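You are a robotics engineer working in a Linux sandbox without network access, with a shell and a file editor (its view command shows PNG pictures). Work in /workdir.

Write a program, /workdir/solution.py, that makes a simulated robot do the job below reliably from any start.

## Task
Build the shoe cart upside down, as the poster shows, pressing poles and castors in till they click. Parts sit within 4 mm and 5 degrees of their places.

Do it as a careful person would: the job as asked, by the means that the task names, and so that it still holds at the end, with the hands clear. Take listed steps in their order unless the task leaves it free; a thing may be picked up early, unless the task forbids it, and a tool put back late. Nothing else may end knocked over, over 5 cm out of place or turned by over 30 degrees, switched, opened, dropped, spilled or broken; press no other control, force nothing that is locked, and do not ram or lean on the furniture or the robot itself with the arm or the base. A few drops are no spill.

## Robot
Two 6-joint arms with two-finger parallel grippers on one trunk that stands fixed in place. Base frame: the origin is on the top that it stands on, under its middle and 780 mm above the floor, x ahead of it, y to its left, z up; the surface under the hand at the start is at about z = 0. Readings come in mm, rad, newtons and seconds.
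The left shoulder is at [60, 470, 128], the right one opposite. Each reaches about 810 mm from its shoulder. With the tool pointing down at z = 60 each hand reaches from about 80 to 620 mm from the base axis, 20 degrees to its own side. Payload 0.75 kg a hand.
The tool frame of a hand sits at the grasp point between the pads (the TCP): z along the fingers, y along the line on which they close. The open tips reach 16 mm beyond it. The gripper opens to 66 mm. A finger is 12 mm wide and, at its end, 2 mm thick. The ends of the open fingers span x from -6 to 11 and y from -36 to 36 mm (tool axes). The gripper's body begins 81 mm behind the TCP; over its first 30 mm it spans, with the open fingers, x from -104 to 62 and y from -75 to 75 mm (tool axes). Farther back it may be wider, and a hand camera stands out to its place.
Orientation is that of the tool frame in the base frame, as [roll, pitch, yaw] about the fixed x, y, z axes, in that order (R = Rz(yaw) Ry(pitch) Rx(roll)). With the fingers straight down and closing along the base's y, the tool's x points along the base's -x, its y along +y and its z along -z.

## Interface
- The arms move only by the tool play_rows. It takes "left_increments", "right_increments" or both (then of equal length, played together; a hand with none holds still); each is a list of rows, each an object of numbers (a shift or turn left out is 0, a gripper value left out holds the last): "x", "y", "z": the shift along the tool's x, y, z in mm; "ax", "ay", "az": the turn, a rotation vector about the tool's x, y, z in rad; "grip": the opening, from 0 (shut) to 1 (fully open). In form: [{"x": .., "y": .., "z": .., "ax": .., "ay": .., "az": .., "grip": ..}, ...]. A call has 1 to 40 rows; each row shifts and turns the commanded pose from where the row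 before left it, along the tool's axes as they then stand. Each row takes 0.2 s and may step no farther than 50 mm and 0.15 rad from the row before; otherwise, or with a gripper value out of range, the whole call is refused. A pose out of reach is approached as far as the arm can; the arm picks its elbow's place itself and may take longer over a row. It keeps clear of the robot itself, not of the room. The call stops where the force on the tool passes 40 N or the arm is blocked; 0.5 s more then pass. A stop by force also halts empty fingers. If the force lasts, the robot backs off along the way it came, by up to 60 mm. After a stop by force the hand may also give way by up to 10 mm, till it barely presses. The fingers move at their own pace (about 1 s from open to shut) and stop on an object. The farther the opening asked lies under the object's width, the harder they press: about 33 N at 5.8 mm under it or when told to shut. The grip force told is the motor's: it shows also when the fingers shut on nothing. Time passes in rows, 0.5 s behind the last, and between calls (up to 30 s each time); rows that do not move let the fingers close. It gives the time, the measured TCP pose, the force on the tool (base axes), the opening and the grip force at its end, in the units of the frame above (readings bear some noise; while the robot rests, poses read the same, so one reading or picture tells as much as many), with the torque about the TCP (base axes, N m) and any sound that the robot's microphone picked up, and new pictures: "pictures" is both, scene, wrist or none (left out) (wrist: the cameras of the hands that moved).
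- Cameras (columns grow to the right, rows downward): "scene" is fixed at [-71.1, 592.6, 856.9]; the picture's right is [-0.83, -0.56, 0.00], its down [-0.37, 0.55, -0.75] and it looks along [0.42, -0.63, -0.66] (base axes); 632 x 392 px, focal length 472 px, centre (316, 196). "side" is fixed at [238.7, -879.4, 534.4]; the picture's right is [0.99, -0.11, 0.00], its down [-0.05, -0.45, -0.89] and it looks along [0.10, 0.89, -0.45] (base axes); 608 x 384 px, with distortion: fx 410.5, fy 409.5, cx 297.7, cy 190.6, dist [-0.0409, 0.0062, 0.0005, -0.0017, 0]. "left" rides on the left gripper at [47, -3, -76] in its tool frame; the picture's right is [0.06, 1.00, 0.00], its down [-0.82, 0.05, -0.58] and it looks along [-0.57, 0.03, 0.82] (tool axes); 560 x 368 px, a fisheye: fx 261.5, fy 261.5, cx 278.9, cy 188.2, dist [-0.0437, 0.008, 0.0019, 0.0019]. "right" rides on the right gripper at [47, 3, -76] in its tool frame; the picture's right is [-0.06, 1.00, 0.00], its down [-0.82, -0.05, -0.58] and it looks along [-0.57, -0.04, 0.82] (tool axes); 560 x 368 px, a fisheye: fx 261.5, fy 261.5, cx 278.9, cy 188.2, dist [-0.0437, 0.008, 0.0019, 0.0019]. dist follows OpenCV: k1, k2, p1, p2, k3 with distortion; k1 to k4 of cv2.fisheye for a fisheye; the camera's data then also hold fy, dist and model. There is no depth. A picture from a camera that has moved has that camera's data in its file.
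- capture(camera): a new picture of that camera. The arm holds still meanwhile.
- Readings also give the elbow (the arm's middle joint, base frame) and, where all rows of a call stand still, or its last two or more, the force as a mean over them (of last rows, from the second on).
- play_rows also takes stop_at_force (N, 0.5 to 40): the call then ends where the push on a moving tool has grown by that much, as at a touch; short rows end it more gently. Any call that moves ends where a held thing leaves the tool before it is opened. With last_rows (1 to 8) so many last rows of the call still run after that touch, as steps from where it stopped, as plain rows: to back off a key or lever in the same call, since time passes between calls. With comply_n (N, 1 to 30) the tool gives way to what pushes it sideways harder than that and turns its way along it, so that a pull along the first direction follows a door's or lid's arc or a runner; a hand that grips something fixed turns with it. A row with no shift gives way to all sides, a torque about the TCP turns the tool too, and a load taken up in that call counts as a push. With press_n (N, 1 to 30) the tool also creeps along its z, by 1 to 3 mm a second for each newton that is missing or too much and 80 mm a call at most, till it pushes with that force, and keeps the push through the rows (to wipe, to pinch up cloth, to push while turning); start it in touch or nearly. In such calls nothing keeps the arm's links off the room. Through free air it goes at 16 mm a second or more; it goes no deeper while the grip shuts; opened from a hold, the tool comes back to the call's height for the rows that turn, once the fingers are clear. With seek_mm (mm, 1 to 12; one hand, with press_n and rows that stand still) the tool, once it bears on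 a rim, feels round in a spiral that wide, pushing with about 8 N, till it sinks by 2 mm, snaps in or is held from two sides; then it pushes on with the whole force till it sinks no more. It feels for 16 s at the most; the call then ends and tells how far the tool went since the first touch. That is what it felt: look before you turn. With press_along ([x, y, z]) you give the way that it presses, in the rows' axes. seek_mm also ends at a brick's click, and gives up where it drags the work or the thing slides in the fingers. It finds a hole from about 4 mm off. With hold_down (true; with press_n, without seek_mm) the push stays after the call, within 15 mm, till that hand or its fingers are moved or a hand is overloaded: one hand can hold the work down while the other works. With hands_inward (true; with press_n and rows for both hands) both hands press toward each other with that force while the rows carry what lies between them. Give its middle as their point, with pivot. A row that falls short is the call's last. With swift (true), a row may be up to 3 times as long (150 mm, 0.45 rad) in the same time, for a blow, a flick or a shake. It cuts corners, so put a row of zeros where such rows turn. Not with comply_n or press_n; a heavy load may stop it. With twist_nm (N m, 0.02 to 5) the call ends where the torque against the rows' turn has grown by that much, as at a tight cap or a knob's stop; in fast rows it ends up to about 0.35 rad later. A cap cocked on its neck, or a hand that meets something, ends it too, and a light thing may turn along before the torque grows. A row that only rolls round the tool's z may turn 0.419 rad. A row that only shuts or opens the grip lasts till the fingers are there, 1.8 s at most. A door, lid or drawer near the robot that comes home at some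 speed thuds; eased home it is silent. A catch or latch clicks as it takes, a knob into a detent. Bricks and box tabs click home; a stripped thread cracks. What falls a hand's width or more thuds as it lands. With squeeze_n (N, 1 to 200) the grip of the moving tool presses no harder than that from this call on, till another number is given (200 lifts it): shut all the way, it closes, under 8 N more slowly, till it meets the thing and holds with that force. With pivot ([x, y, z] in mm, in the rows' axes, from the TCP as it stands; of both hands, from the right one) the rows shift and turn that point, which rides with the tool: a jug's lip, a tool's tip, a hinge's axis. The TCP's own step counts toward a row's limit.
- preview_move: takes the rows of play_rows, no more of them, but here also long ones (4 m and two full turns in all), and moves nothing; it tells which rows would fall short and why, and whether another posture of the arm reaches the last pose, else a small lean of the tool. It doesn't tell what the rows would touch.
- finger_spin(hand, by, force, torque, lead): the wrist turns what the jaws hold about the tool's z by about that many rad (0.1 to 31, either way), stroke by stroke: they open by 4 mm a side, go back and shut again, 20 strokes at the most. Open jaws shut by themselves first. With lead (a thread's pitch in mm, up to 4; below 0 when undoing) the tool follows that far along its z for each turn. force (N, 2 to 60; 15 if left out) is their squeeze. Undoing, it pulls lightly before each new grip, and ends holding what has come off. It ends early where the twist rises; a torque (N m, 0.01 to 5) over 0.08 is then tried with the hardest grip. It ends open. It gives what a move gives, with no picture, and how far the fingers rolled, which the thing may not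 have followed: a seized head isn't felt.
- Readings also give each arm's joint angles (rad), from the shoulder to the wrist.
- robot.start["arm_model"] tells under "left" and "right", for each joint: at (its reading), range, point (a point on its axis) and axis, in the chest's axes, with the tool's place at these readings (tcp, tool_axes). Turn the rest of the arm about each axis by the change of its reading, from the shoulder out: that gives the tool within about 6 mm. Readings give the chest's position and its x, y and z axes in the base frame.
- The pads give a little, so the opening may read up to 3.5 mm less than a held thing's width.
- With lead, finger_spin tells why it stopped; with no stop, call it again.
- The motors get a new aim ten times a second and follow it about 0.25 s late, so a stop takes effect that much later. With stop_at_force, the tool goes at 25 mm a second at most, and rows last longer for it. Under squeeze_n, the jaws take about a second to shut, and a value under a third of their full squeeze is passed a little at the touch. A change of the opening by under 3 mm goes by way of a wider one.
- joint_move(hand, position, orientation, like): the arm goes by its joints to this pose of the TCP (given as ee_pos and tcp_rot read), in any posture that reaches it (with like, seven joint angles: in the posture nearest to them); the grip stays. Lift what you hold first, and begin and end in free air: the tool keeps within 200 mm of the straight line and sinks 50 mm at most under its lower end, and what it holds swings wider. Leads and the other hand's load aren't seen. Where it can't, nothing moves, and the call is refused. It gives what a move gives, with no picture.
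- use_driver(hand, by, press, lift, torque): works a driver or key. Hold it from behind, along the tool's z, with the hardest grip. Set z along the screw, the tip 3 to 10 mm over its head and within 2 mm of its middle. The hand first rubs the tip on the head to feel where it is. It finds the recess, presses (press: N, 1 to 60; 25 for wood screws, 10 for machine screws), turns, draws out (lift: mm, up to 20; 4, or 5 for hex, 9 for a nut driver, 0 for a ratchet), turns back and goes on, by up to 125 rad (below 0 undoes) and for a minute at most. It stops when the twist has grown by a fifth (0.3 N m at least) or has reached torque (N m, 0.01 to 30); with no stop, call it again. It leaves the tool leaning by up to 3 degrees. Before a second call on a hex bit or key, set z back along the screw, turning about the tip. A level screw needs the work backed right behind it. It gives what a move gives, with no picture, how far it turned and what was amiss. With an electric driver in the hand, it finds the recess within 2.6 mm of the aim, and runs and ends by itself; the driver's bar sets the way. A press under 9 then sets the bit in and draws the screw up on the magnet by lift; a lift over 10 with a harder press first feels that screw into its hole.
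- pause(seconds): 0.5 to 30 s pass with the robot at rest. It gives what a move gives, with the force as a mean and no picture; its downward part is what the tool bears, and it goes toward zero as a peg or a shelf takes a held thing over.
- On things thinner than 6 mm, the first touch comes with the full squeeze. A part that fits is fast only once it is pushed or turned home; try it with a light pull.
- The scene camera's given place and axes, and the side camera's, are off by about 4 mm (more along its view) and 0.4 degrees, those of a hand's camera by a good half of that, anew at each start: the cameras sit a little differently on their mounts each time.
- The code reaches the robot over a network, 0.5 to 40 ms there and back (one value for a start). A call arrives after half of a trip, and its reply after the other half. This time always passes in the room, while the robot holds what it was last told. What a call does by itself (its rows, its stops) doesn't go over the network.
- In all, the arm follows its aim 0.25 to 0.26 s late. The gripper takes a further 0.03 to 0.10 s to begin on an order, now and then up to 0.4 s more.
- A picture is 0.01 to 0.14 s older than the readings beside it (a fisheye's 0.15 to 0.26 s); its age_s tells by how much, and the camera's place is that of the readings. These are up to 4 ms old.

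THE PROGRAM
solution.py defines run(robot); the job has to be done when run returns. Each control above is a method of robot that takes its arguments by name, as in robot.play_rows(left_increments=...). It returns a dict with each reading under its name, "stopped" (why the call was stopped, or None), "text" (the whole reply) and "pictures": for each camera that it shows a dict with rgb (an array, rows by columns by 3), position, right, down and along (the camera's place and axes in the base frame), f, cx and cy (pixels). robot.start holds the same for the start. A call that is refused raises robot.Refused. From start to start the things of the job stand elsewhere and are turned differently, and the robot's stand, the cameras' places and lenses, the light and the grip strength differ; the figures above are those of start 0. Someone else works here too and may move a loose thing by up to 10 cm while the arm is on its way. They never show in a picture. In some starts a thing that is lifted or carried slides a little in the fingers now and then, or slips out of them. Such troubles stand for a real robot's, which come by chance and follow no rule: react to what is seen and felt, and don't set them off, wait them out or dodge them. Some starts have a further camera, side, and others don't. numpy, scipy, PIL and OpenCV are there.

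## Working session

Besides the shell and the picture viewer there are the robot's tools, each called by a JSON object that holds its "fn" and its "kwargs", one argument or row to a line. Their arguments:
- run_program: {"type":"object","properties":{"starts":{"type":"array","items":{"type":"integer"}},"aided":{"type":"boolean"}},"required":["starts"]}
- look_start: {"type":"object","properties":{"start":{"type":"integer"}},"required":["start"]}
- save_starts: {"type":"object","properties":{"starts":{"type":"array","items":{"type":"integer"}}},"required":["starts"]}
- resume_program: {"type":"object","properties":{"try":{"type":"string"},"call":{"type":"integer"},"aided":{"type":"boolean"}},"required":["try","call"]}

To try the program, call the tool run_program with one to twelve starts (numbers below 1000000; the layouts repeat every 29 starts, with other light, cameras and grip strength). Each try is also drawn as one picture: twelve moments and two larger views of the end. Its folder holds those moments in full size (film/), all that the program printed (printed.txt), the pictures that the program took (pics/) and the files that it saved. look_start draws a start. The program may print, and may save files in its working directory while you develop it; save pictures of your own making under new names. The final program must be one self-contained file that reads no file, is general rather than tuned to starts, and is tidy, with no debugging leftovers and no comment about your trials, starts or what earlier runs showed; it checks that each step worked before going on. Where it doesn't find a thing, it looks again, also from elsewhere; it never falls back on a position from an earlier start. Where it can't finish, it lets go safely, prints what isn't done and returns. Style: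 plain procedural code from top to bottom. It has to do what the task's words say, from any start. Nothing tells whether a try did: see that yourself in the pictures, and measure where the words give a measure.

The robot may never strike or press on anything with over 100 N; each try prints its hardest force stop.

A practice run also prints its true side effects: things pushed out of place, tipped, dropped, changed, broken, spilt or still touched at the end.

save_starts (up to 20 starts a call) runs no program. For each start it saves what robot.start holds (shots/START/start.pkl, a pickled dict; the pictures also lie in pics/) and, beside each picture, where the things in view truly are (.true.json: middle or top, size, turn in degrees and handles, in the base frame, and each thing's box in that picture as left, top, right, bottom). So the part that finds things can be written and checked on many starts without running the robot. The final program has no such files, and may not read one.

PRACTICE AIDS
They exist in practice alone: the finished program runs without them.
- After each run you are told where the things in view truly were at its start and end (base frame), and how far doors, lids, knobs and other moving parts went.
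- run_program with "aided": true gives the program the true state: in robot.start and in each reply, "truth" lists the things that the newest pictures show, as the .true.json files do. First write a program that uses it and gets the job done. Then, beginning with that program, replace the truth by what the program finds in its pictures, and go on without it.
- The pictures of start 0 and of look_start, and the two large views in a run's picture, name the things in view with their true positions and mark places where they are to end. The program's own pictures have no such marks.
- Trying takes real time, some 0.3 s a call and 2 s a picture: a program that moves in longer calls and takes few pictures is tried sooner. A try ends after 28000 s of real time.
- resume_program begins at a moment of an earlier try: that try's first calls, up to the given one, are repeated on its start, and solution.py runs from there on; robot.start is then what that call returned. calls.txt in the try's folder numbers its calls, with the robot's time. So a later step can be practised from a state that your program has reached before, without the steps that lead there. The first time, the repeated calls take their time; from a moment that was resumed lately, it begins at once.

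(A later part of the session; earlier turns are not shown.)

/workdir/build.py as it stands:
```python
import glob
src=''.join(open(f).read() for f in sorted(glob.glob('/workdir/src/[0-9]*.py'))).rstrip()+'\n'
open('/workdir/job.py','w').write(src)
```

```bash
cd /workdir; sed -n '186,203p' runs/033_start62/out.txt | cut -c1-250; echo; sed -n '62,170p' runs/033_start42/out.txt | cut -c1-270
```

```text
[518 1417s]  < insert white [370.  116.5  -0.3] -0.7 | true [375.0, 113.0, 17.0] y-1 t0 mine [370.1 116.5  16.7]
[518 1417s] CHECKPOINT state_518.pkl
[518 1417s] < fit_next None
[518 1417s] > fit_next pole [3]
[518 1418s]  > pick pole@[ 398. -222.    3.] tilt 88 right w15 [-11.   0. 140.] z[1. 0. 0.] cost 1.2 wider 0.0
[523 1433s]  ! pick the pole is not where it was
[523 1433s] ! fit_next the pole is not where it was
trying again: the pole is not where it was
[524 1434s] > fit_next pole [3]
[524 1434s]  > survey ['pole'] [ 397.9 -222.5    3.2]
[580 1681s]  < survey v138 ['white shelf@[370. 116.  17.]', 'blue shelf@[369. 368.  17.]', 'pole@[536.  13. 161.]', 'pole@[206. 220. 162.]', 'pole@[538. 216. 161.]', 'rack@[ 383. -230.   28.]', 'castor@[ 480. -129.   39.]', 'castor@[152. -97.  31.]',
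[580 1681s] ! fit_next no part is found that can be picked up
trying again: no part is found that can be picked up
[581 1690s] > fit_next pole [3]
[581 1690s]  > survey ['pole'] None
[633 1882s]  < survey v154 ['white shelf@[370. 116.  17.]', 'blue shelf@[369. 368.  17.]', 'pole@[536.  13. 161.]', 'pole@[206. 220. 162.]', 'pole@[538. 216. 161.]', 'rack@[ 383. -230.   28.]', 'castor@[ 480. -129.   39.]', 'castor@[152. -97.  31.]',
[633 1882s] ! fit_next no part is found that can be picked up
trying again: no part is found that can be picked up

[172 515s]   < sight v51 off [  4.7 -23.   -5.8] tilt [-2.5  0.8] local [-5.6  7.2  8.1] doubt 0.01 sc [0.6, 0.43] | true [495.0, 96.0, 179.0] y-60 t3 mine [495.9  89.5 190.5]
[176 540s]   < poise off [  1.  -15.6   4.8] tilt [-2.6  0.8]
[179 545s]   < sight v53 off [  0.7 -15.3   4.7] tilt [-2.8  0.9] local [-4.9  6.7  6.4] doubt 0.57 sc [0.52, 0.41] | true [492.0, 103.0, 188.0] y-61 t3 mine [491.9  96.8 199.2]
[183 569s]   < poise off [  0.5 -15.8   3.8] tilt [-2.6  1. ]
[188 584s]   < press height 28.54 [  8.4 -23.7] F [2.2 6.4 5.1] 28.6/11 28.6/12 28.5/17 28.5/22 26.5/5
[192 591s]   < sight v55 off [ 11.9 -37.3   2.8] tilt [-9.  0.] local [-3.   5.3  5.2] doubt 0.55 sc [0.7, 0.39] | true [485.0, 79.0, 187.0] y-64 t9 mine [488.2  71.2 194.3]
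[196 613s]   < poise off [  1.2 -19.9  -4.8] tilt [-2.2  1.6]
[199 619s]   < sight v57 off [  2.5 -26.6  -7.7] tilt [-1.7  2.9] local [-6.   8.8  5.9] doubt 0.18 sc [0.65, 0.44] | true [495.0, 99.0, 179.0] y-65 t3 mine [495.6  93.1 186.3]
[203 639s]   < poise off [ -0.7 -20.6  -6.2] tilt [-2.   1.7]
[206 644s]   < sight v59 off [ -4.8 -21.8  -4.8] tilt [-1.3  2. ] local [-3.5  9.2  3. ] doubt 0.82 sc [0.62, 0.47] | true [491.0, 102.0, 179.0] y-65 t2 mine [491.6  95.9 186.3]
[210 661s]   < poise off [ -0.7 -21.5  -8.8] tilt [-1.7  2.1]
[213 666s]   < sight v61 off [  0.8 -22.5  -6.1] tilt [-2.  2.] local [-4.3 10.5  0.3] doubt 1.09 sc [0.64, 0.44] | true [495.0, 102.0, 179.0] y-66 t3 mine [494.5  96.5 182.3]
[217 684s]   < poise off [ -2.1 -22.   -7. ] tilt [-1.7  1.9]
[225 709s]   < press height 21.11 [  6.5 -31.8] F [1.7 7.4 6.5] 19.5/2 19.1/6 21.0/10 21.7/13 21.7/17 21.7/22 21.1/27 19.5/6
[229 720s]   < sight v63 off [  5.  -46.7  -7.1] tilt [-7.7  0. ] local [0.3 6.6 4.8] doubt 0.41 sc [0.58, 0.4] | true [483.0, 72.0, 183.0] y-68 t8 mine [488.1  63.  184.6]
[229 720s]   ! poise out of the right arm's reach
[229 720s]  ! insert out of the right arm's reach
[229 720s] ! fit_next out of the right arm's reach
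trying again: out of the right arm's reach
[230 722s] > fit_next pole [0, 1, 2, 3]
[232 726s]  < look_in_hand v64 0.68 [ 6.5  1.   6.5 -4.7  0.2  0.6] gap 11.7
[232 726s]  > insert pole right 0 w15 [  5.  -1. 145.] z[ 0.9 -0.1 -0.3]
[239 757s]   < sight v66 off [-13.6 -12.8  24.4] tilt [-3.2  0. ] local [-1.5  9.4  1.5] doubt 0.1 sc [0.64, 0.44] | true [478.0, 107.0, 210.0] y-60 t4 mine [479.6  99.7 213.9]
[243 780s]   < poise off [  1.6 -20.7  -6.2] tilt [-2.   1.5]
[246 786s]   < sight v68 off [  4.7 -22.8 -13.9] tilt [-2.2  1.9] local [-4.2 10.6  8.4] doubt 0.54 sc [0.59, 0.43] | true [497.0, 102.0, 179.0] y-61 t3 mine [498.2  95.9 182.5]
[250 806s]   < poise off [ -1.4 -22.   -8.7] tilt [-1.6  2.1]
[253 811s]   < sight v70 off [  7.2 -19.6  -9.7] tilt [-4.3  1.3] local [-5.2  9.1  7.8] doubt 0.59 sc [0.53, 0.47] | true [492.0, 102.0, 187.0] y-62 t5 mine [494.   96.  185.9]
[257 833s]   < poise off [ -2.9 -23.9 -11.4] tilt [-1.3  2.4]
[260 837s]   < sight v72 off [ -4.6 -24.4  -3.9] tilt [-1.3  2.5] local [-3.6  9.5 -0.3] doubt 0.88 sc [0.53, 0.5] | true [491.0, 100.0, 185.0] y-63 t3 mine [491.9  94.7 183.9]
[264 851s]   < poise off [ -1.6 -23.4 -10.3] tilt [-1.6  2.1]
[272 884s]   < press height 17.91 [  7.5 -32.2] F [2.2 8.8 6. ] 16.1/4 16.0/9 16.0/9 17.8/13 17.8/18 18.4/23 17.9/25 16.2/6
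[276 892s]   < sight v74 off [  7.4 -42.5 -13.2] tilt [-7.1 -0.4] local [-1.4  1.9  9.1] doubt 0.42 sc [0.53, 0.51] | true [486.0, 70.0, 183.0] y-65 t8 mine [490.4  61.5 183. ]
[276 892s]   ! poise out of the right arm's reach
[276 892s]  ! insert out of the right arm's reach
[276 892s] ! fit_next out of the right arm's reach
trying again: out of the right arm's reach
[277 895s] > fit_next pole [0, 1, 2, 3]
[277 895s]  > put_down pole
[281 922s]  < put_down [ 410.5 -521.7   57.1] [-0.9  0.3 -0.3]
[281 922s]  > survey ['pole'] [ 410.5 -521.7   57.1]
[285 938s]  < survey v75 ['white shelf@[338.   1.  17.]', 'blue shelf@[340. 264.  17.]', 'pole@[ 338. -278.   29.]', 'pole@[ 335. -398.   29.]', 'pole@[ 337. -358.   32.]', 'rack@[ 341. -338.   29.]', 'castor@[ 560. -198.   31.]', 'castor@[ 214. -178.   54.]', 'castor@[
[285 939s]  > pick pole@[ 335. -398.   29.] tilt 90 right w15 [-10.   0. 144.] z[ 0.9  0.  -0.3] cost 1.2 wider 0.0
[289 949s]   locate v76 0.69 0.68 [ 0.  -9.7 55.2  1.4 -1.6  2.4]
[293 956s]   locate v77 0.67 0.67 [ 0.8 -2.2 38.   0.8 -0.2  2.4]
[294 958s]   arrived [ 2.8  1.7 -1.3 -0.4  0.5 -1. ]
[294 958s]   closed in [ 2.8  1.7 -1.3 -0.4  0.5 -1. ]
[295 961s]    shut right 14.6
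[295 961s]   < grasp right 14.6 | true [335.0, -395.0, 28.0] y-90 t90 mine [ 341.2 -400.9   27.9]
[298 969s]   < look_in_hand v78 0.6 [-0.   0.7  0.7 -0.4 -0.1 -0.5] gap 14.6
[298 969s]  < pick gap 14.6
[298 969s]  > insert pole right 0 w15 [-10.  -1. 144.] z[ 0.9 -0.  -0.3]
[300 985s]   HEARD ['heard: thud']
[306 1009s]   < sight v80 off [-18.6 -10.4  23. ] tilt [-3.6  0.7] local [1.4 6.8 1.5] doubt 0.35 sc [0.67, 0.58] | true [471.0, 112.0, 208.0] y-89 t5 mine [476.7 101.4 212.4]
[310 1032s]   < poise off [  4.8 -19.5  -4. ] tilt [-2.3  1.4]
[313 1037s]   < sight v82 off [ 13.  -21.5  -8.2] tilt [-4.1  0.7] local [-2.4 10.7  5.2] doubt 0.02 sc [0.59, 0.52] | true [501.0, 100.0, 178.0] y-92 t4 mine [503.2  94.  185. ]
[317 1057s]   < poise off [  0.7 -17.1   1.3] tilt [-2.3  1.3]
[320 1061s]   < sight v84 off [  5.7 -16.    3.4] tilt [-4.2  0.2] local [-2.4 12.2  3.1] doubt 0.52 sc [0.55, 0.47] | true [494.0, 105.0, 188.0] y-95 t4 mine [495.4  99.8 194.4]
[324 1078s]   < poise off [  1.  -16.8   2. ] tilt [-2.5  0.9]
[327 1082s]   < sight v86 off [  1.5 -16.2   3.5] tilt [-2.6  0.7] local [-2.7 11.9  2.9] doubt 0.43 sc [0.58, 0.5] | true [494.0, 106.0, 188.0] y-96 t3 mine [495.3 100.8 194.5]
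[331 1097s]   < poise off [  1.8 -16.2   3.5] tilt [-2.3  0.8]
[335 1107s]   < press height 29.19 [  9.7 -34.5] F [2.  3.8 0.4] 29.1/11 29.0/15 29.2/19 18.6/0
[339 1113s]   < sight v88 off [  9.4 -42.4  -1.3] tilt [-8.2  2.2] local [ 3.   4.2 -1.7] doubt 0.53 sc [0.59, 0.6] | true [489.0, 79.0, 180.0] y-97 t9 mine [493.9  70.7 183.6]
[343 1129s]   < poise off [  0.1 -19.2  -1.2] tilt [-2.1  1.3]
[346 1133s]   < sight v90 off [  6.7 -29.2 -11.6] tilt [-2.2  2. ] local [-3.6 13.1  7.9] doubt 0.19 sc [0.58, 0.49] | true [500.0, 97.0, 179.0] y-99 t3 mine [500.7  92.2 184.4]
[350 1148s]   < poise off [ -2.4 -22.2  -8.9] tilt [-1.5  2.1]
[353 1152s]   < sight v92 off [ -2.7 -20.5   0. ] tilt [-1.7  2.1] local [-2.7 11.3 -1.1] doubt 0.1 sc [0.68, 0.6] | true [493.0, 104.0, 186.0] y-99 t3 mine [493.4  99.7 187. ]
[357 1168s]   < poise off [ -1.  -21.3  -7.1] tilt [-1.7  1.8]
[360 1172s]   < sight v94 off [ -2.  -21.3  -6.2] tilt [-1.5  1.8] local [-2.2 11.1  0.4] doubt 0.53 sc [0.65, 0.61] | true [494.0, 103.0, 179.0] y-100 t2 mine [495.4  97.9 182.4]
[364 1188s]   < poise off [ -1.3 -22.8  -8.1] tilt [-1.4  1.9]
[372 1211s]   < press height 21.44 [  7.1 -31.9] F [1.8 8.2 6.3] 18.5/0 18.6/6 18.1/11 18.6/12 19.1/17 21.1/21 21.4/22 18.4/6
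[376 1219s]   < sight v96 off [  4.4 -41.8   1.1] tilt [-7.5  0.3] local [ 4.1  2.1 -2.8] doubt 0.35 sc [0.65, 0.6] | true [487.0, 73.0, 183.0] y-102 t8 mine [492.   64.3 185.3]
[380 1235s]   < poise off [ -1.6 -22.5  -3.2] tilt [-1.6  1.8]
[383 1239s]   < sight v98 off [  6.5 -35.  -12.2] tilt [-1.6  2.5] local [-3.1 12.6  5.5] doubt 0.02 sc [0.61, 0.48] | true [502.0, 93.0, 180.0] y-104 t3 mine [502.8  87.4 181.4]
[383 1239s]   ! poise out of the right arm's reach
[383 1239s]  ! insert out of the right arm's reach
[383 1239s] ! fit_next out of the right arm's reach
trying again: out of the right arm's reach
[384 1241s] > fit_next pole [0, 1, 2, 3]
[386 1245s]  < look_in_hand v99 0.66 [-0.2  0.5  1.8 -1.5 -5.9  0.7] gap 14.4
[386 1245s]  > insert pole right 0 w15 [ -8.  -1. 143.] z[ 0.9 -0.  -0.4]
[394 1289s]   < sight v101 off [-18.8  -9.8  23.7] tilt [-3.  -0.1] local [-1.  10.7  2.1] doubt 0.76 sc [0.54, 0.44] | true [475.0, 110.0, 210.0] y-50 t3 mine [475.8 103.8 213.9]
[398 1307s]   < poise off [ -6.5 -11.8   2.4] tilt [-1.5  0.6]
[401 1312s]   < sight v103 off [ -5.5 -14.7   1.3] tilt [-1.1  0.5] local [-2.  12.5  2.9] doubt 0.49 sc [0.63, 0.47] | true [492.0, 109.0, 188.0] y-50 t2 mine [493.  102.4 192.5]
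[405 1333s]   < poise off [ -6.  -13.1   0.7] tilt [-1.4  1. ]
[408 1337s]   < sight v105 off [ -4.1 -10.6   1.8] tilt [-1.7  0.5] local [-3.  11.7 -1.4] doubt 0.43 sc [0.54, 0.48] | true [491.0, 111.0, 188.0] y-49 t2 mine [491.7 105.5 188.7]
[412 1359s]   < poise off [ -6.1 -13.5   0.7] tilt [-1.3  0.8]
[415 1364s]   < sight v107 off [ -6.9 -14.    1.4] tilt [-1.2  0.2] local [-2.4 13.6 -4.5] doubt 0.18 sc [0.62, 0.46] | true [490.0, 110.0, 188.0] y-49 t2 mine [490.9 103.3 185.1]
[419 1381s]   < poise off [ -2.9 -18.4  -2.1] tilt [-1.6  1.4]
[429 1409s]   < press height 17.54 [ -1.4 -23.9] F [6.1 5.3 6.2] 20.6/0 14.9/2 16.5/3 16.7/5 16.8/9 17.0/12 17.6/17 17.6/20 17.5/24 13.8/6
[433 1416s]   < sight v109 off [ -7.6 -28.9  -4.2] tilt [-7.7 -1.7] local [ 0.6 14.9 -6.7] doubt 0.46 sc [0.64, 0.56] | true [471.0, 91.0, 182.0] y-48 t8 mine [475.8  84.7 175.9]
[433 1416s]   ! poise out of the right arm's reach
[433 1416s]  ! insert out of the right arm's reach
[433 1416s] ! fit_next out of the right arm's reach
trying again: out of the right arm's reach
[434 1419s] > fit_next pole [0, 1, 2, 3]
[434 1419s]  > put_down pole
[438 1442s]  < put_down [ 226.5 -471.7   55.3] [-0.9 -0.1 -0.4]
[438 1442s]  > survey ['pole'] [ 226.5 -471.7   55.3]
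[442 1460s]  < survey v110 ['white shelf@[338.   1.  17.]', 'blue shelf@[340. 264.  17.]', 'pole@[ 338. -278.   29.]', 'pole@[ 337. -358.   32.]', 'rack@[ 341. -338.   29.]', 'castor@[ 560. -198.   31.]', 'castor@[ 214. -178.   54.]', 'castor@[ 143. -215.   29.]', 'slee
[442 1460s]  > pick pole@[ 315. -349.    9.] tilt 90 right w15 [ -4.   0. 175.] z[1. 0. 0.] cost 0.6 wider 0.0
[446 1473s]   locate v111 0.54 0.54 [-3.1  0.7 49.8  0.6 -4.3  3.1]
[450 1480s]   locate v112 0.74 0.7 [21.1  3.7 38.8 -0.7 -2.5  0.3]
[455 1489s]   locate v113 0.75 0.21 [-18.    0.2  21.8  -0.3  -1.6  -0.1]
[460 1502s]   STOPPED stopped in row 5 (right hand): the force on the tool passed its limit at 46 N (the readings are from after the stop); the commanded pose is now the measured one
[461 1504s]  ! pick the right arm stopped: stopped in row 5 (right hand): the force on the tool passed its limit at 46 N (the readings are from after the stop); the commanded pose is now the measured one
[461 1504s] ! fit_next the right arm stopped: stopped in row 5 (right hand): the force on the tool passed its limit at 46 N (the readings are from after the stop); the commanded pose is now the measured one
trying again: the right arm stopped: stopped in row 5 (right hand): the force on the tool passed its limit at 46 N (the readings are from after the stop); the commanded pose is now the measured one
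[462 1506s] > fit_next pole [0, 1, 2, 3]
[462 1507s]  > pick pole@[ 317. -361.   13.] tilt 92 right w15 [-10.   0. 144.] z[ 0.9  0.  -0.3] cost 1.2 wider 0.0
```

```bash
cd /workdir; sed -n '268,364p' runs/033_start37/out.txt | cut -c1-270
```

```text
[577 1626s]   locate v142 0.65 0.65 [ 1.1  3.7 57.  -5.8 -2.5 -1.5]
[581 1633s]   locate v143 0.63 0.63 [ 0.5 -0.3 40.8  0.3 -0.3  1.3]
[582 1635s]   arrived [-1.6  2.4 -1.5 -0.2  0.  -0.2]
[582 1635s]   closed in [-1.6  2.4 -1.5 -0.2  0.  -0.2]
[583 1638s]    shut right 43.6
[583 1638s]   < grasp right 43.6 | true [269.0, -168.0, 35.0] y-91 t8 mine [ 276.7 -170.4   36.8]
[586 1644s]   < look_in_hand v144 0.57 [-1.2  0.6 -0.9 -0.7 -1.2  0.8] gap 43.4
[586 1644s]  < pick gap 43.4
[586 1644s]  > hand_over castor right 4.51
[590 1657s]   < look_in_hand v145 0.62 [-1.4  0.7 -0.7 -1.1 -0.5  1.2] gap 43.4
[593 1668s]   locate v146 0.54 0.54 [ 7.7 -6.4 58.9  1.3  0.7  2.1]
[597 1680s]   locate v147 0.54 0.55 [ 2.4 -4.  41.8  3.3 -2.1  0.1]
[600 1687s]   locate v148 0.6 0.6 [ 2.7 -1.2 28.4 -2.8 -0.6 -0. ]
[601 1690s]   arrived [-0.  -0.   0.7 -0.  -0.   0.2]
[601 1690s]   closed in [-0.  -0.   0.7 -0.  -0.   0.2]
[602 1692s]    shut left 34.2
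[602 1692s]   < grasp left 34.2 | true [368.0, -16.0, 479.0] y123 t93 mine [365.5 -15.1 480.1]
[607 1702s]   < look_in_hand v149 0.55 [-1.5 -0.1 -1.   0.7 -1.5  1. ] gap 34.2
[607 1702s]  > insert castor left 0 w35 [ 0.  0. 43.] z[0.9 0.  0.5]
[615 1738s]   < sight v151 off [-1.2 -6.  25.3] tilt [ 0.5 -1.2] local [0.7 4.1 0.9] doubt 0.6 sc [0.43, 0.64] | true [554.0, 83.0, 382.0] y-166 t1 mine [557.7  87.3 384.3]
[618 1752s]   < poise off [-0.  -0.4  9.3] tilt [0.  0.1]
[621 1757s]   < sight v153 off [3.2 3.  8.6] tilt [-0.   1.4] local [-1.8 -1.1  0.2] doubt 0.81 sc [0.58, 0.65] | true [557.0, 93.0, 366.0] y-166 t1 mine [559.5  92.1 367.5]
[623 1768s]   < poise off [0.  0.4 8.3] tilt [-0.1 -0. ]
[624 1770s]       step push 0 gap 34.2 F [ 1.1 -1.2  1.7] | true [556.0, 90.0, 355.0] y-165 t2 mine [557.5  88.8 356.5] | true [551.0, 101.0, 319.0] y165 t0
[625 1772s]       step push 0 gap 34.2 F [ 1.6 -0.3  0.7] | true [555.0, 90.0, 351.0] y-165 t2 mine [557.2  89.  352.5] | true [551.0, 101.0, 319.0] y165 t0
[626 1776s]       step push 0 gap 34.2 F [ 1.  -0.8  3.9] | true [555.0, 91.0, 344.0] y-165 t1 mine [556.6  89.7 345.7] | true [551.0, 101.0, 318.0] y165 t0
[627 1778s]       step push 0 gap 34.2 F [ 1.1 -1.3  4. ] | true [554.0, 91.0, 344.0] y-165 t1 mine [556.8  90.2 345.8] | true [551.0, 101.0, 318.0] y165 t0
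[628 1783s]    HEARD ['heard: snap']
[628 1783s]       step push 4 gap 34.2 F [ 1.4 -1.   9.7] | true [554.0, 90.0, 343.0] y-165 t0 mine [557.2  90.6 345.5] | true [551.0, 101.0, 318.0] y165 t0
[629 1788s]    HEARD ['heard: pop']
[629 1788s]       step push 0 gap 34.2 F [-0.1 -1.7  3.6] | true [555.0, 91.0, 343.0] y-165 t1 mine [557.5  90.9 344.9] | true [551.0, 101.0, 318.0] y165 t0
[629 1788s]   < press height 1.64 [1.1 1.9] F [-0.1 -1.7  3.6] 12.8/2 8.8/1 1.9/4 2.0/4 1.6/10 1.0/4
[629 1788s]   NOCLICK 1
[630 1797s]   HEARD ['heard: snap']
[633 1804s]   < sight v155 off [  1.2  -1.8 -14. ] tilt [-1.5 -0.4] local [ 2.1  0.9 12.3] doubt 0.04 sc [0.52, 0.57] | true [555.0, 86.0, 358.0] y-165 t2 mine [560.9  88.6 356.8]
[636 1832s]   < poise off [ 0.1 -1.   5.7] tilt [-0.1 -0.1]
[639 1838s]   < sight v157 off [-2.8  0.2 -7.5] tilt [-1.7 -4.4] local [ 6.6  4.6 25. ] doubt 0.82 sc [0.44, 0.45] | true [560.0, 92.0, 374.0] y-164 t5 mine [561.4  92.9 375.1]
[640 1848s]    HEARD ['heard: pop']
[642 1858s]   < poise off [0.7 1.1 7.7] tilt [-0.1 -0.2]
[643 1861s]       step push 0 gap 34.6 F [ 0.4 -0.8  1.3] | true [565.0, 98.0, 378.0] y-163 t6 mine [565.6  95.2 381.1] | true [540.0, 67.0, 299.0] y151 t90
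[644 1862s]       step push 0 gap 34.6 F [ 0.2 -1.   1.4] | true [564.0, 98.0, 374.0] y-163 t6 mine [565.2  95.6 377.1] | true [540.0, 67.0, 299.0] y151 t90
[645 1865s]       step push 0 gap 34.6 F [1.3 0.2 1.8] | true [564.0, 98.0, 366.0] y-163 t6 mine [565.8  95.9 368.2] | true [540.0, 67.0, 299.0] y151 t90
[646 1867s]       step push 0 gap 34.6 F [ 1.8 -1.6  1.7] | true [564.0, 97.0, 362.0] y-163 t6 mine [566.5  95.8 364.5] | true [540.0, 67.0, 299.0] y151 t90
[647 1868s]       step push 0 gap 34.6 F [1.4 0.2 2.1] | true [563.0, 97.0, 358.0] y-163 t6 mine [566.2  96.2 360.4] | true [540.0, 67.0, 299.0] y151 t90
[648 1870s]   < press height -8.04 [1.2 2. ] F [0.  0.1 0.4] 12.7/1 8.7/1 -0.3/2 -3.9/2 -8.0/2 -8.0/0
[648 1870s]   NOCLICK 2
[652 1880s]   < sight v159 off [-12.8   1.1  32.9] tilt [ 1.7 -7.5] local [19.2 10.8  2.1] doubt 0.47 sc [0.58, 0.21] | true [562.0, 96.0, 393.0] y-163 t7 mine [565.5  98.7 391.8]
[653 1889s]   < poise off [-0.2  0.9  7.6] tilt [-0.   0.1]
[656 1894s]   < sight v161 off [5.9 7.8 2.7] tilt [-0.3  1. ] local [14.4  3.5  6.6] doubt 0.81 sc [0.56, 0.16] | true [578.0, 101.0, 366.0] y-162 t1 mine [578.8 101.1 368.1]
[659 1911s]   < poise off [-0.6  0.  10. ] tilt [0.  0.3]
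[662 1915s]   ! sight the castor or its seat is not seen
[664 1920s]   < is_seen v164 False 0.22 | true [543.0, 61.0, 299.0] y149 t90 mine [555.4 101.1 319.5]
[664 1920s]  ! insert the castor or its seat is not seen
[664 1920s] ! fit_next the castor or its seat is not seen
trying again: the castor or its seat is not seen
[665 1923s] > fit_next sleeve [0]
[665 1923s]  > find_again white shelf
[668 1932s]  < find_again [410.1   8.9   3.4]
[668 1932s]  > put_down castor
[672 1952s]  < put_down [278.7 243.9  35.5] [-1.  -0.   0.1]
[672 1952s]  > survey ['sleeve'] [555.4 101.1 319.5]
[681 1977s]   > inspect sleeve [240.9   1.  330.8]
[687 1989s]   < inspect v169 None
[687 1989s]   > inspect sleeve [234.6  17.5 321.9]
[693 2000s]   < inspect v171 None
[697 2011s]   > inspect sleeve [232.8  20.4 320.1]
[703 2025s]   < inspect v174 None
[707 2036s]   > inspect sleeve [239.9  -4.5 332. ]
[713 2051s]   < inspect v177 None
[717 2062s]   > inspect sleeve [650.  340.2  14.3]
[723 2079s]   < inspect v180 None
[768 2208s]  < survey v193 ['white shelf@[410.   9.  20.]', 'blue shelf@[410.   9. 288.]', 'pole@[573. -98. 165.]', 'pole@[248. 116. 165.]', 'pole@[241. -87. 166.]', 'pole@[580. 105. 165.]', 'rack@[ 388. -327.   28.]', 'castor@[ 591. -196.   28.]', 'castor@[ 345. -166. 
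[768 2208s] ! fit_next no part is found that can be picked up
trying again: no part is found that can be picked up
[769 2212s] > fit_next sleeve [0]
[769 2212s]  > survey ['sleeve'] None
[787 2243s]   > inspect sleeve [619.3 289.4  32.1]
[793 2261s]   < inspect v201 None
[793 2261s]   > inspect sleeve [648.2 352.5   2. ]
[799 2274s]   < inspect v203 None
[799 2274s]   > inspect sleeve [637.3 324.6  14.3]
[805 2286s]   < inspect v205 None
[839 2369s]  < survey v215 ['white shelf@[410.   9.  20.]', 'blue shelf@[410.   9. 288.]', 'pole@[573. -98. 165.]', 'pole@[248. 116. 165.]', 'pole@[241. -87. 166.]', 'pole@[580. 105. 165.]', 'rack@[ 388. -327.   28.]', 'castor@[ 591. -196.   28.]', 'castor@[ 345. -166. 
[839 2369s] ! fit_next no part is found that can be picked up
trying again: no part is found that can be picked up
[840 2373s] > fit_next sleeve [0]
[840 2373s]  > survey ['sleeve'] None
[871 2436s]   > inspect sleeve [  25.1 -359.5   21.4]
[877 2449s]   < inspect v227 None
[901 2502s]  < survey v233 ['white shelf@[410.   9.  20.]', 'blue shelf@[410.   9. 288.]', 'pole@[573. -98. 165.]', 'pole@[248. 116. 165.]', 'pole@[241. -87. 166.]', 'pole@[580. 105. 165.]', 'rack@[ 388. -327.   28.]', 'castor@[ 591. -196.   28.]', 'castor@[ 345. -166. 
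[901 2502s] ! fit_next no part is found that can be picked up
trying again: no part is found that can be picked up
[902 2504s] > fit_next sleeve [0]
[902 2505s]  > survey ['sleeve'] None
[904 2511s]   STOPPED stopped in row 8 (right hand): the force on the tool passed its limit at 40 N (the readings are from after the stop); the commanded pose is now the measured one
looking from elsewhere: the right arm stopped: stopped in row 8 (right hand): the force on the tool passed its limit at 40 N (the readings are from after the stop); the commanded pose is now the measured one
[923 2544s]   > inspect sleeve [ 440.2 -436.    56.7]
```

```bash
cd /workdir; ls; wc -l src/*.py; cat solution.py; cat hooks.py
```

```text
__pycache__
base.py
build.py
cal0.pkl
cal6.pkl
castors.pkl
close.pkl
core.py
data.py
dev.py
dry
dry.py
dryall.sh
e.py
e1.py
e2.py
e3.py
e4.py
e5.py
e6.py
e7.py
e8.py
ed.py
exp.py
hooks.py
job.py
layouts.pkl
layouts2.pkl
mont.py
mot.py
o5.txt
o6.txt
obs.pkl
off.py
pics
rep.py
runs
see.py
shots
sim.py
solution.py
src
src_bak1
src_bak2
src_bak3
src_bak4
start0
survey.pkl
t1.py
t10.py
t11.py
t12.py
t13.py
t14.py
t15.py
t15b.py
t16.py
t17.py
t18.py
t19.py
t2.py
t20.py
t21.py
t22.py
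t23.py
t24.py
t25.py
t26.py
t27.py
t28.py
t29.py
t3.py
t30.py
t31.py
t32.py
t33.py
t34.py
t35.py
t4.py
t40.py
t41.py
t42.py
t43.py
t5.py
t50.py
t51.py
t52.py
t53.py
t54.py
t55.py
t56.py
t57.py
t58.py
t6.py
t60.py
t61.py
t62.py
t63.py
t64.py
t65.py
t7.py
t70.py
t71.py
t72.py
t73.py
t74.py
t75.py
t76.py
t77.py
t8.py
t80.py
t81.py
t82.py
t83.py
t84.py
t85.py
t86.py
t87.py
t88.py
t89.py
t9.py
tab.py
v
vis.py
   108 src/10_geometry.py
   159 src/20_shapes.py
   106 src/30_arm.py
   161 src/40_paths.py
   142 src/50_motion.py
   317 src/60_vision.py
   225 src/70_find.py
   111 src/75_calibrate.py
   116 src/78_survey.py
   175 src/80_grips.py
   214 src/82_pick.py
   218 src/84_fit.py
   216 src/86_shelf.py
   149 src/95_job.py
  2417 total
import sys;sys.path.insert(0,'/workdir')
from hooks import *
def run(robot):
    start(5400);traces();castor_logs();guarded(lambda:job.run(robot))
"""dev only: wraps job.py's functions with logging, keeps views, checkpoints"""
import os;os.environ['OMP_NUM_THREADS']='1'
import sys,faulthandler,pickle,time,traceback,functools
sys.path.insert(0,'/workdir')
import build,job
from job import *
np.set_printoptions(suppress=True,linewidth=200,precision=2)
H=Record(calls=0,t0=time.time(),views=0,truth={},depth=0)
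def log(*a): print('[%d %ds]'%(H.calls,time.time()-H.t0)+' '*H.depth,*[np.round(x,1) if isinstance(x,np.ndarray) else round(x,2) if isinstance(x,float) else x for x in a])
def wrap(name,after=None,before=None):
    f=getattr(job,name)
    @functools.wraps(f)
    def g(*a,**k):
        if before: before(*a,**k)
        r=f(*a,**k)
        if after: after(r,*a,**k)
        return r
    setattr(job,name,g)
def on_call(r,control,**k):
    H.calls+=1
    for t in r.get('truth') or []: H.truth[(t['name'],tuple(t['centre']))]=t
    H.last_truth=r.get('truth') or getattr(H,'last_truth',None)
    if 'heard' in r['text']: log('HEARD',[l for l in r['text'].split('\n') if 'heard' in l])
    if r.get('stopped'): log('STOPPED',r['stopped'])
SHAPE_NAMES={}
def slim(v):
    return dict(camera=v.camera,lens=v.lens,pose=v.pose,q=dict(S.q),gaps={h:opening(h) for h in OTHER},errors=dict(S.errors),mount=dict(S.mount),white=dict(S.white_tint),
                parts=[(p.kind,p.on,place_of(p)) for p in S.parts],truth=getattr(H,'last_truth',None),call=H.calls)
def on_view(v,*a,**k):
    v.n=H.views=H.views+1;os.makedirs('views',exist_ok=True);pickle.dump(slim(v),open('views/%03d.pkl'%v.n,'wb'))
def checkpoint(name=None):
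    d={k:v for k,v in vars(S).items() if k not in('robot',)};d['reply']={k:v for k,v in S.reply.items() if k not in('pictures',)}
    name='state_%d.pkl'%H.calls;pickle.dump((d,H.calls,H.views),open(name,'wb'));log('CHECKPOINT',name)
def restore(robot,path):
    d,H.calls,H.views=pickle.load(open('/workdir/runs/'+path,'rb'));vars(S).update(d);S.robot=robot;S.reply={**S.reply,**robot.start}
def start(limit=900):
    faulthandler.dump_traceback_later(limit,exit=True,file=open('watchdog.txt','w'));sys.stdout=open('out.txt','w',buffering=1)
    wrap('call',on_call);wrap('make_view',on_view)
def truths(name): return [t for t in H.truth.values() if t['name']==name]
def guarded(f):
    try: f()
    except Exception: traceback.print_exc(file=sys.stdout);print('FAILED',file=sys.stderr)
    log('end')
def nm(p): return p.kind+'@'+str(middle_of(p).round())
def err(A,B): return untwist(inv(A)@B)*[1,1,1,57.3,57.3,57.3]
def trace(name,desc=None,res=None):
    f=getattr(job,name)
    @functools.wraps(f)
    def g(*a,**k):
        if desc: log('>',name,*desc(*a,**k))
        H.depth+=1
        try: r=f(*a,**k)
        except Trouble as e: H.depth-=1;log('!',name,e);raise
        H.depth-=1
        if res: log('<',name,*res(r,*a,**k))
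        return r
    setattr(job,name,g)
def gd(g): return 'w%d %s z%s'%(g.width,(g.pose@shift(x=3))[:3,3].round(),g.pose[:3,2].round(1))
def truth_of(kind,pose):
    """the true thing nearest to a pose, from the newest pictures"""
    name={'pole':'cart pole','sleeve':'castor sleeve','castor':'castor','blue shelf':'blue cart shelf','white shelf':'white cart shelf'}[kind]
    m=(pose@(shift(11.7,0,22) if kind=='castor' else shift(z=MIDDLE[kind])))[:3,3];T=[t for t in getattr(H,'last_truth',None) or [] if t['name']==name]
    if not T: return ()
    t=min(T,key=lambda t:norm(m-t['centre']));return ('| true',t['centre'],'y%d t%d'%(t['yaw'],t['tilt']),'mine',m)
def traces(full=True):
    last={}
    wrap('search',lambda r,*a,**k:last.update(search=r));wrap('fit',lambda r,*a,**k:last.update(prev=last.get('fit'),fit=r))
    wrap('offset_between',lambda r,*a,**k:last.update(ob=r));wrap('judged',lambda r,*a,**k:last.update(judged=r))
    trace('pick',lambda p,h,g,aim:(nm(p),'tilt %d'%(tilt_of(p.pose)/DEG),h,gd(g),'cost',float(g.cost),'wider',float(aim.width-g.width)),lambda r,p,h,g,aim:('gap',opening(h)))
    trace('hand_over',lambda p,c:(p.kind,p.on,float(c.min())))
    trace('insert',lambda p,c:(p.kind,p.on,c,gd(present_grip(p))),lambda r,p,c:('white',S.white.pose[:3,3],float(heading(S.white.pose)/DEG),*truth_of('white shelf',S.white.pose)))
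    trace('put_down',lambda p:(p.kind,),lambda r,p:(middle_of(p),p.pose[2,:3]))
    for n in ('find_shelves','calibrate','uncover_white','fit_blue_shelf','lower_shelf','set_shelf_down'): trace(n,lambda:(),lambda r:('white',S.white.pose[:3,3],float(heading(S.white.pose)/DEG),'blue',place_of(S.blue)[:3,3],*truth_of('blue shelf',place_of(S.blue))))
    trace('move_by_rim',lambda t,a:(float(a/DEG),),lambda r,*a:());trace('take_shelf',lambda g,gap:(gap,),lambda r,*a:('gap',opening('left'),*truth_of('blue shelf',place_of(S.blue))));trace('find_again',lambda s:(s.kind,),lambda r,s:(s.pose[:3,3],))
    trace('plan_turning',None,lambda r:(r[0].pose[:3,3],np.array(r[1])[:,:3,3].round().tolist()))
    trace('fit_next',lambda k:(k,open_corners(k)),lambda r,*a:(checkpoint() if full else '',))
    trace('survey',lambda *a:a,lambda r,*a:('v%d'%H.views,[nm(p) for p in S.parts]))
    wrap('press',before=lambda p,s,*a:last.update(pressing=(p,s),steps=[]))
    wrap('drive',lambda r,*a:last.get('pressing') and last['steps'].append('%.1f/%.0f'%(height_over(*last['pressing'][::-1]),S.reply[{'left':'left','right':'right'}.get(last['pressing'][0].on,'left')+'_wrist_force'][2])))
    trace('press',None,lambda r,p,s,*a:(last.pop('pressing') and 'height',float(r),(inv(s)@place_of(p))[:2,3],'F',np.array(S.reply[p.on+'_wrist_force']),' '.join(last['steps'])))
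    trace('poise',None,lambda r,p,s:('off',(inv(s)@place_of(p))[:3,3]-[0,0,ENTRY[p.kind]],'tilt',(inv(s)@place_of(p))[:2,2]*57.3))
    if not full: return
    trace('look_in_hand',None,lambda r,p:('v%d'%H.views,float(last['search'].scores[0]),err(p.grip.pose,inv(p.pose)),'gap',opening(p.on)))
    trace('sight',None,lambda r,p,c,*w:('v%d'%H.views,'off',(inv(r)@place_of(p))[:3,3]-[0,0,ENTRY[p.kind]],'tilt',(inv(r)@place_of(p))[:2,2]*57.3,'local',err(seat_of(p.kind,c),r)[:3],'doubt',float(last['ob'][1]),'sc',last['prev'].scores.round(2).tolist(),*truth_of(p.kind,place_of(p))))
    trace('shelf_in_cart',None,lambda r,v:('v%d'%H.views,err(shift(z=268)@rz(np.pi),r),last['search'].scores.round(2).tolist(),*truth_of('blue shelf',S.white.pose@r)))
    trace('is_seen',None,lambda r,p,v:('v%d'%H.views,r,float(last['judged'].merit),*truth_of(p.kind,place_of(p))))
    trace('grasp',None,lambda r,h,p,g:(h,opening(h),*truth_of(p.kind,place_of(p))))
    trace('inspect',lambda p:(p.kind,(p.pose@DRUMS[p.kind][1])[:3,3]),lambda r,p:('v%d'%H.views,None) if not r else ('v%d'%H.views,r.places[0][:3,3],float(r.merit),float(r.lead)))
    f=job.approach
    def approach(hand,grip,locate):
        def loc():
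            P=locate();log('locate v%d'%H.views,float(last['search'].scores[0]),float(last['fit'].scores[0]),err(tool(hand),P@grip.pose));last['goal']=P@grip.pose;return P
        r=f(hand,grip,loc);log('arrived',err(last['goal'],tool(hand)));return r
    job.approach=approach
    wrap('close_in',lambda r,h,goal,*a:log('closed in',err(goal,tool(h))))
def few_attempts(n):
    f=job.persist;job.persist=lambda attempts,*a:f(min(attempts,n),*a)
def castor_logs():
    import resource
    pt=job.push_toward
    def push(hand,T,way,force):
        pt(hand,T,way,force);p=S.held[hand]
        if p.kind=='castor':
            P=place_of(p);log('   step push %.0f'%norm(force),'gap',opening(hand),'F',np.array(S.reply[hand+'_wrist_force']),*truth_of('castor',P),*truth_of('sleeve',P@shift(z=-19))[:3])
    job.push_toward=push
    pr=job.press;n={}
    def press(p,s,way):
        c=S.clicks;h=pr(p,s,way)
        if p.kind=='castor' and S.clicks==c and h<4:
            k=tuple(open_corners('castor'));n[k]=n.get(k,0)+1;log('NOCLICK',n[k])
        return h
    job.press=press
    wrap('shut',lambda r,h:log('shut',h,opening(h)))
    wrap('leave',lambda r,*a:log('rss',resource.getrusage(0).ru_maxrss//1000))
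```

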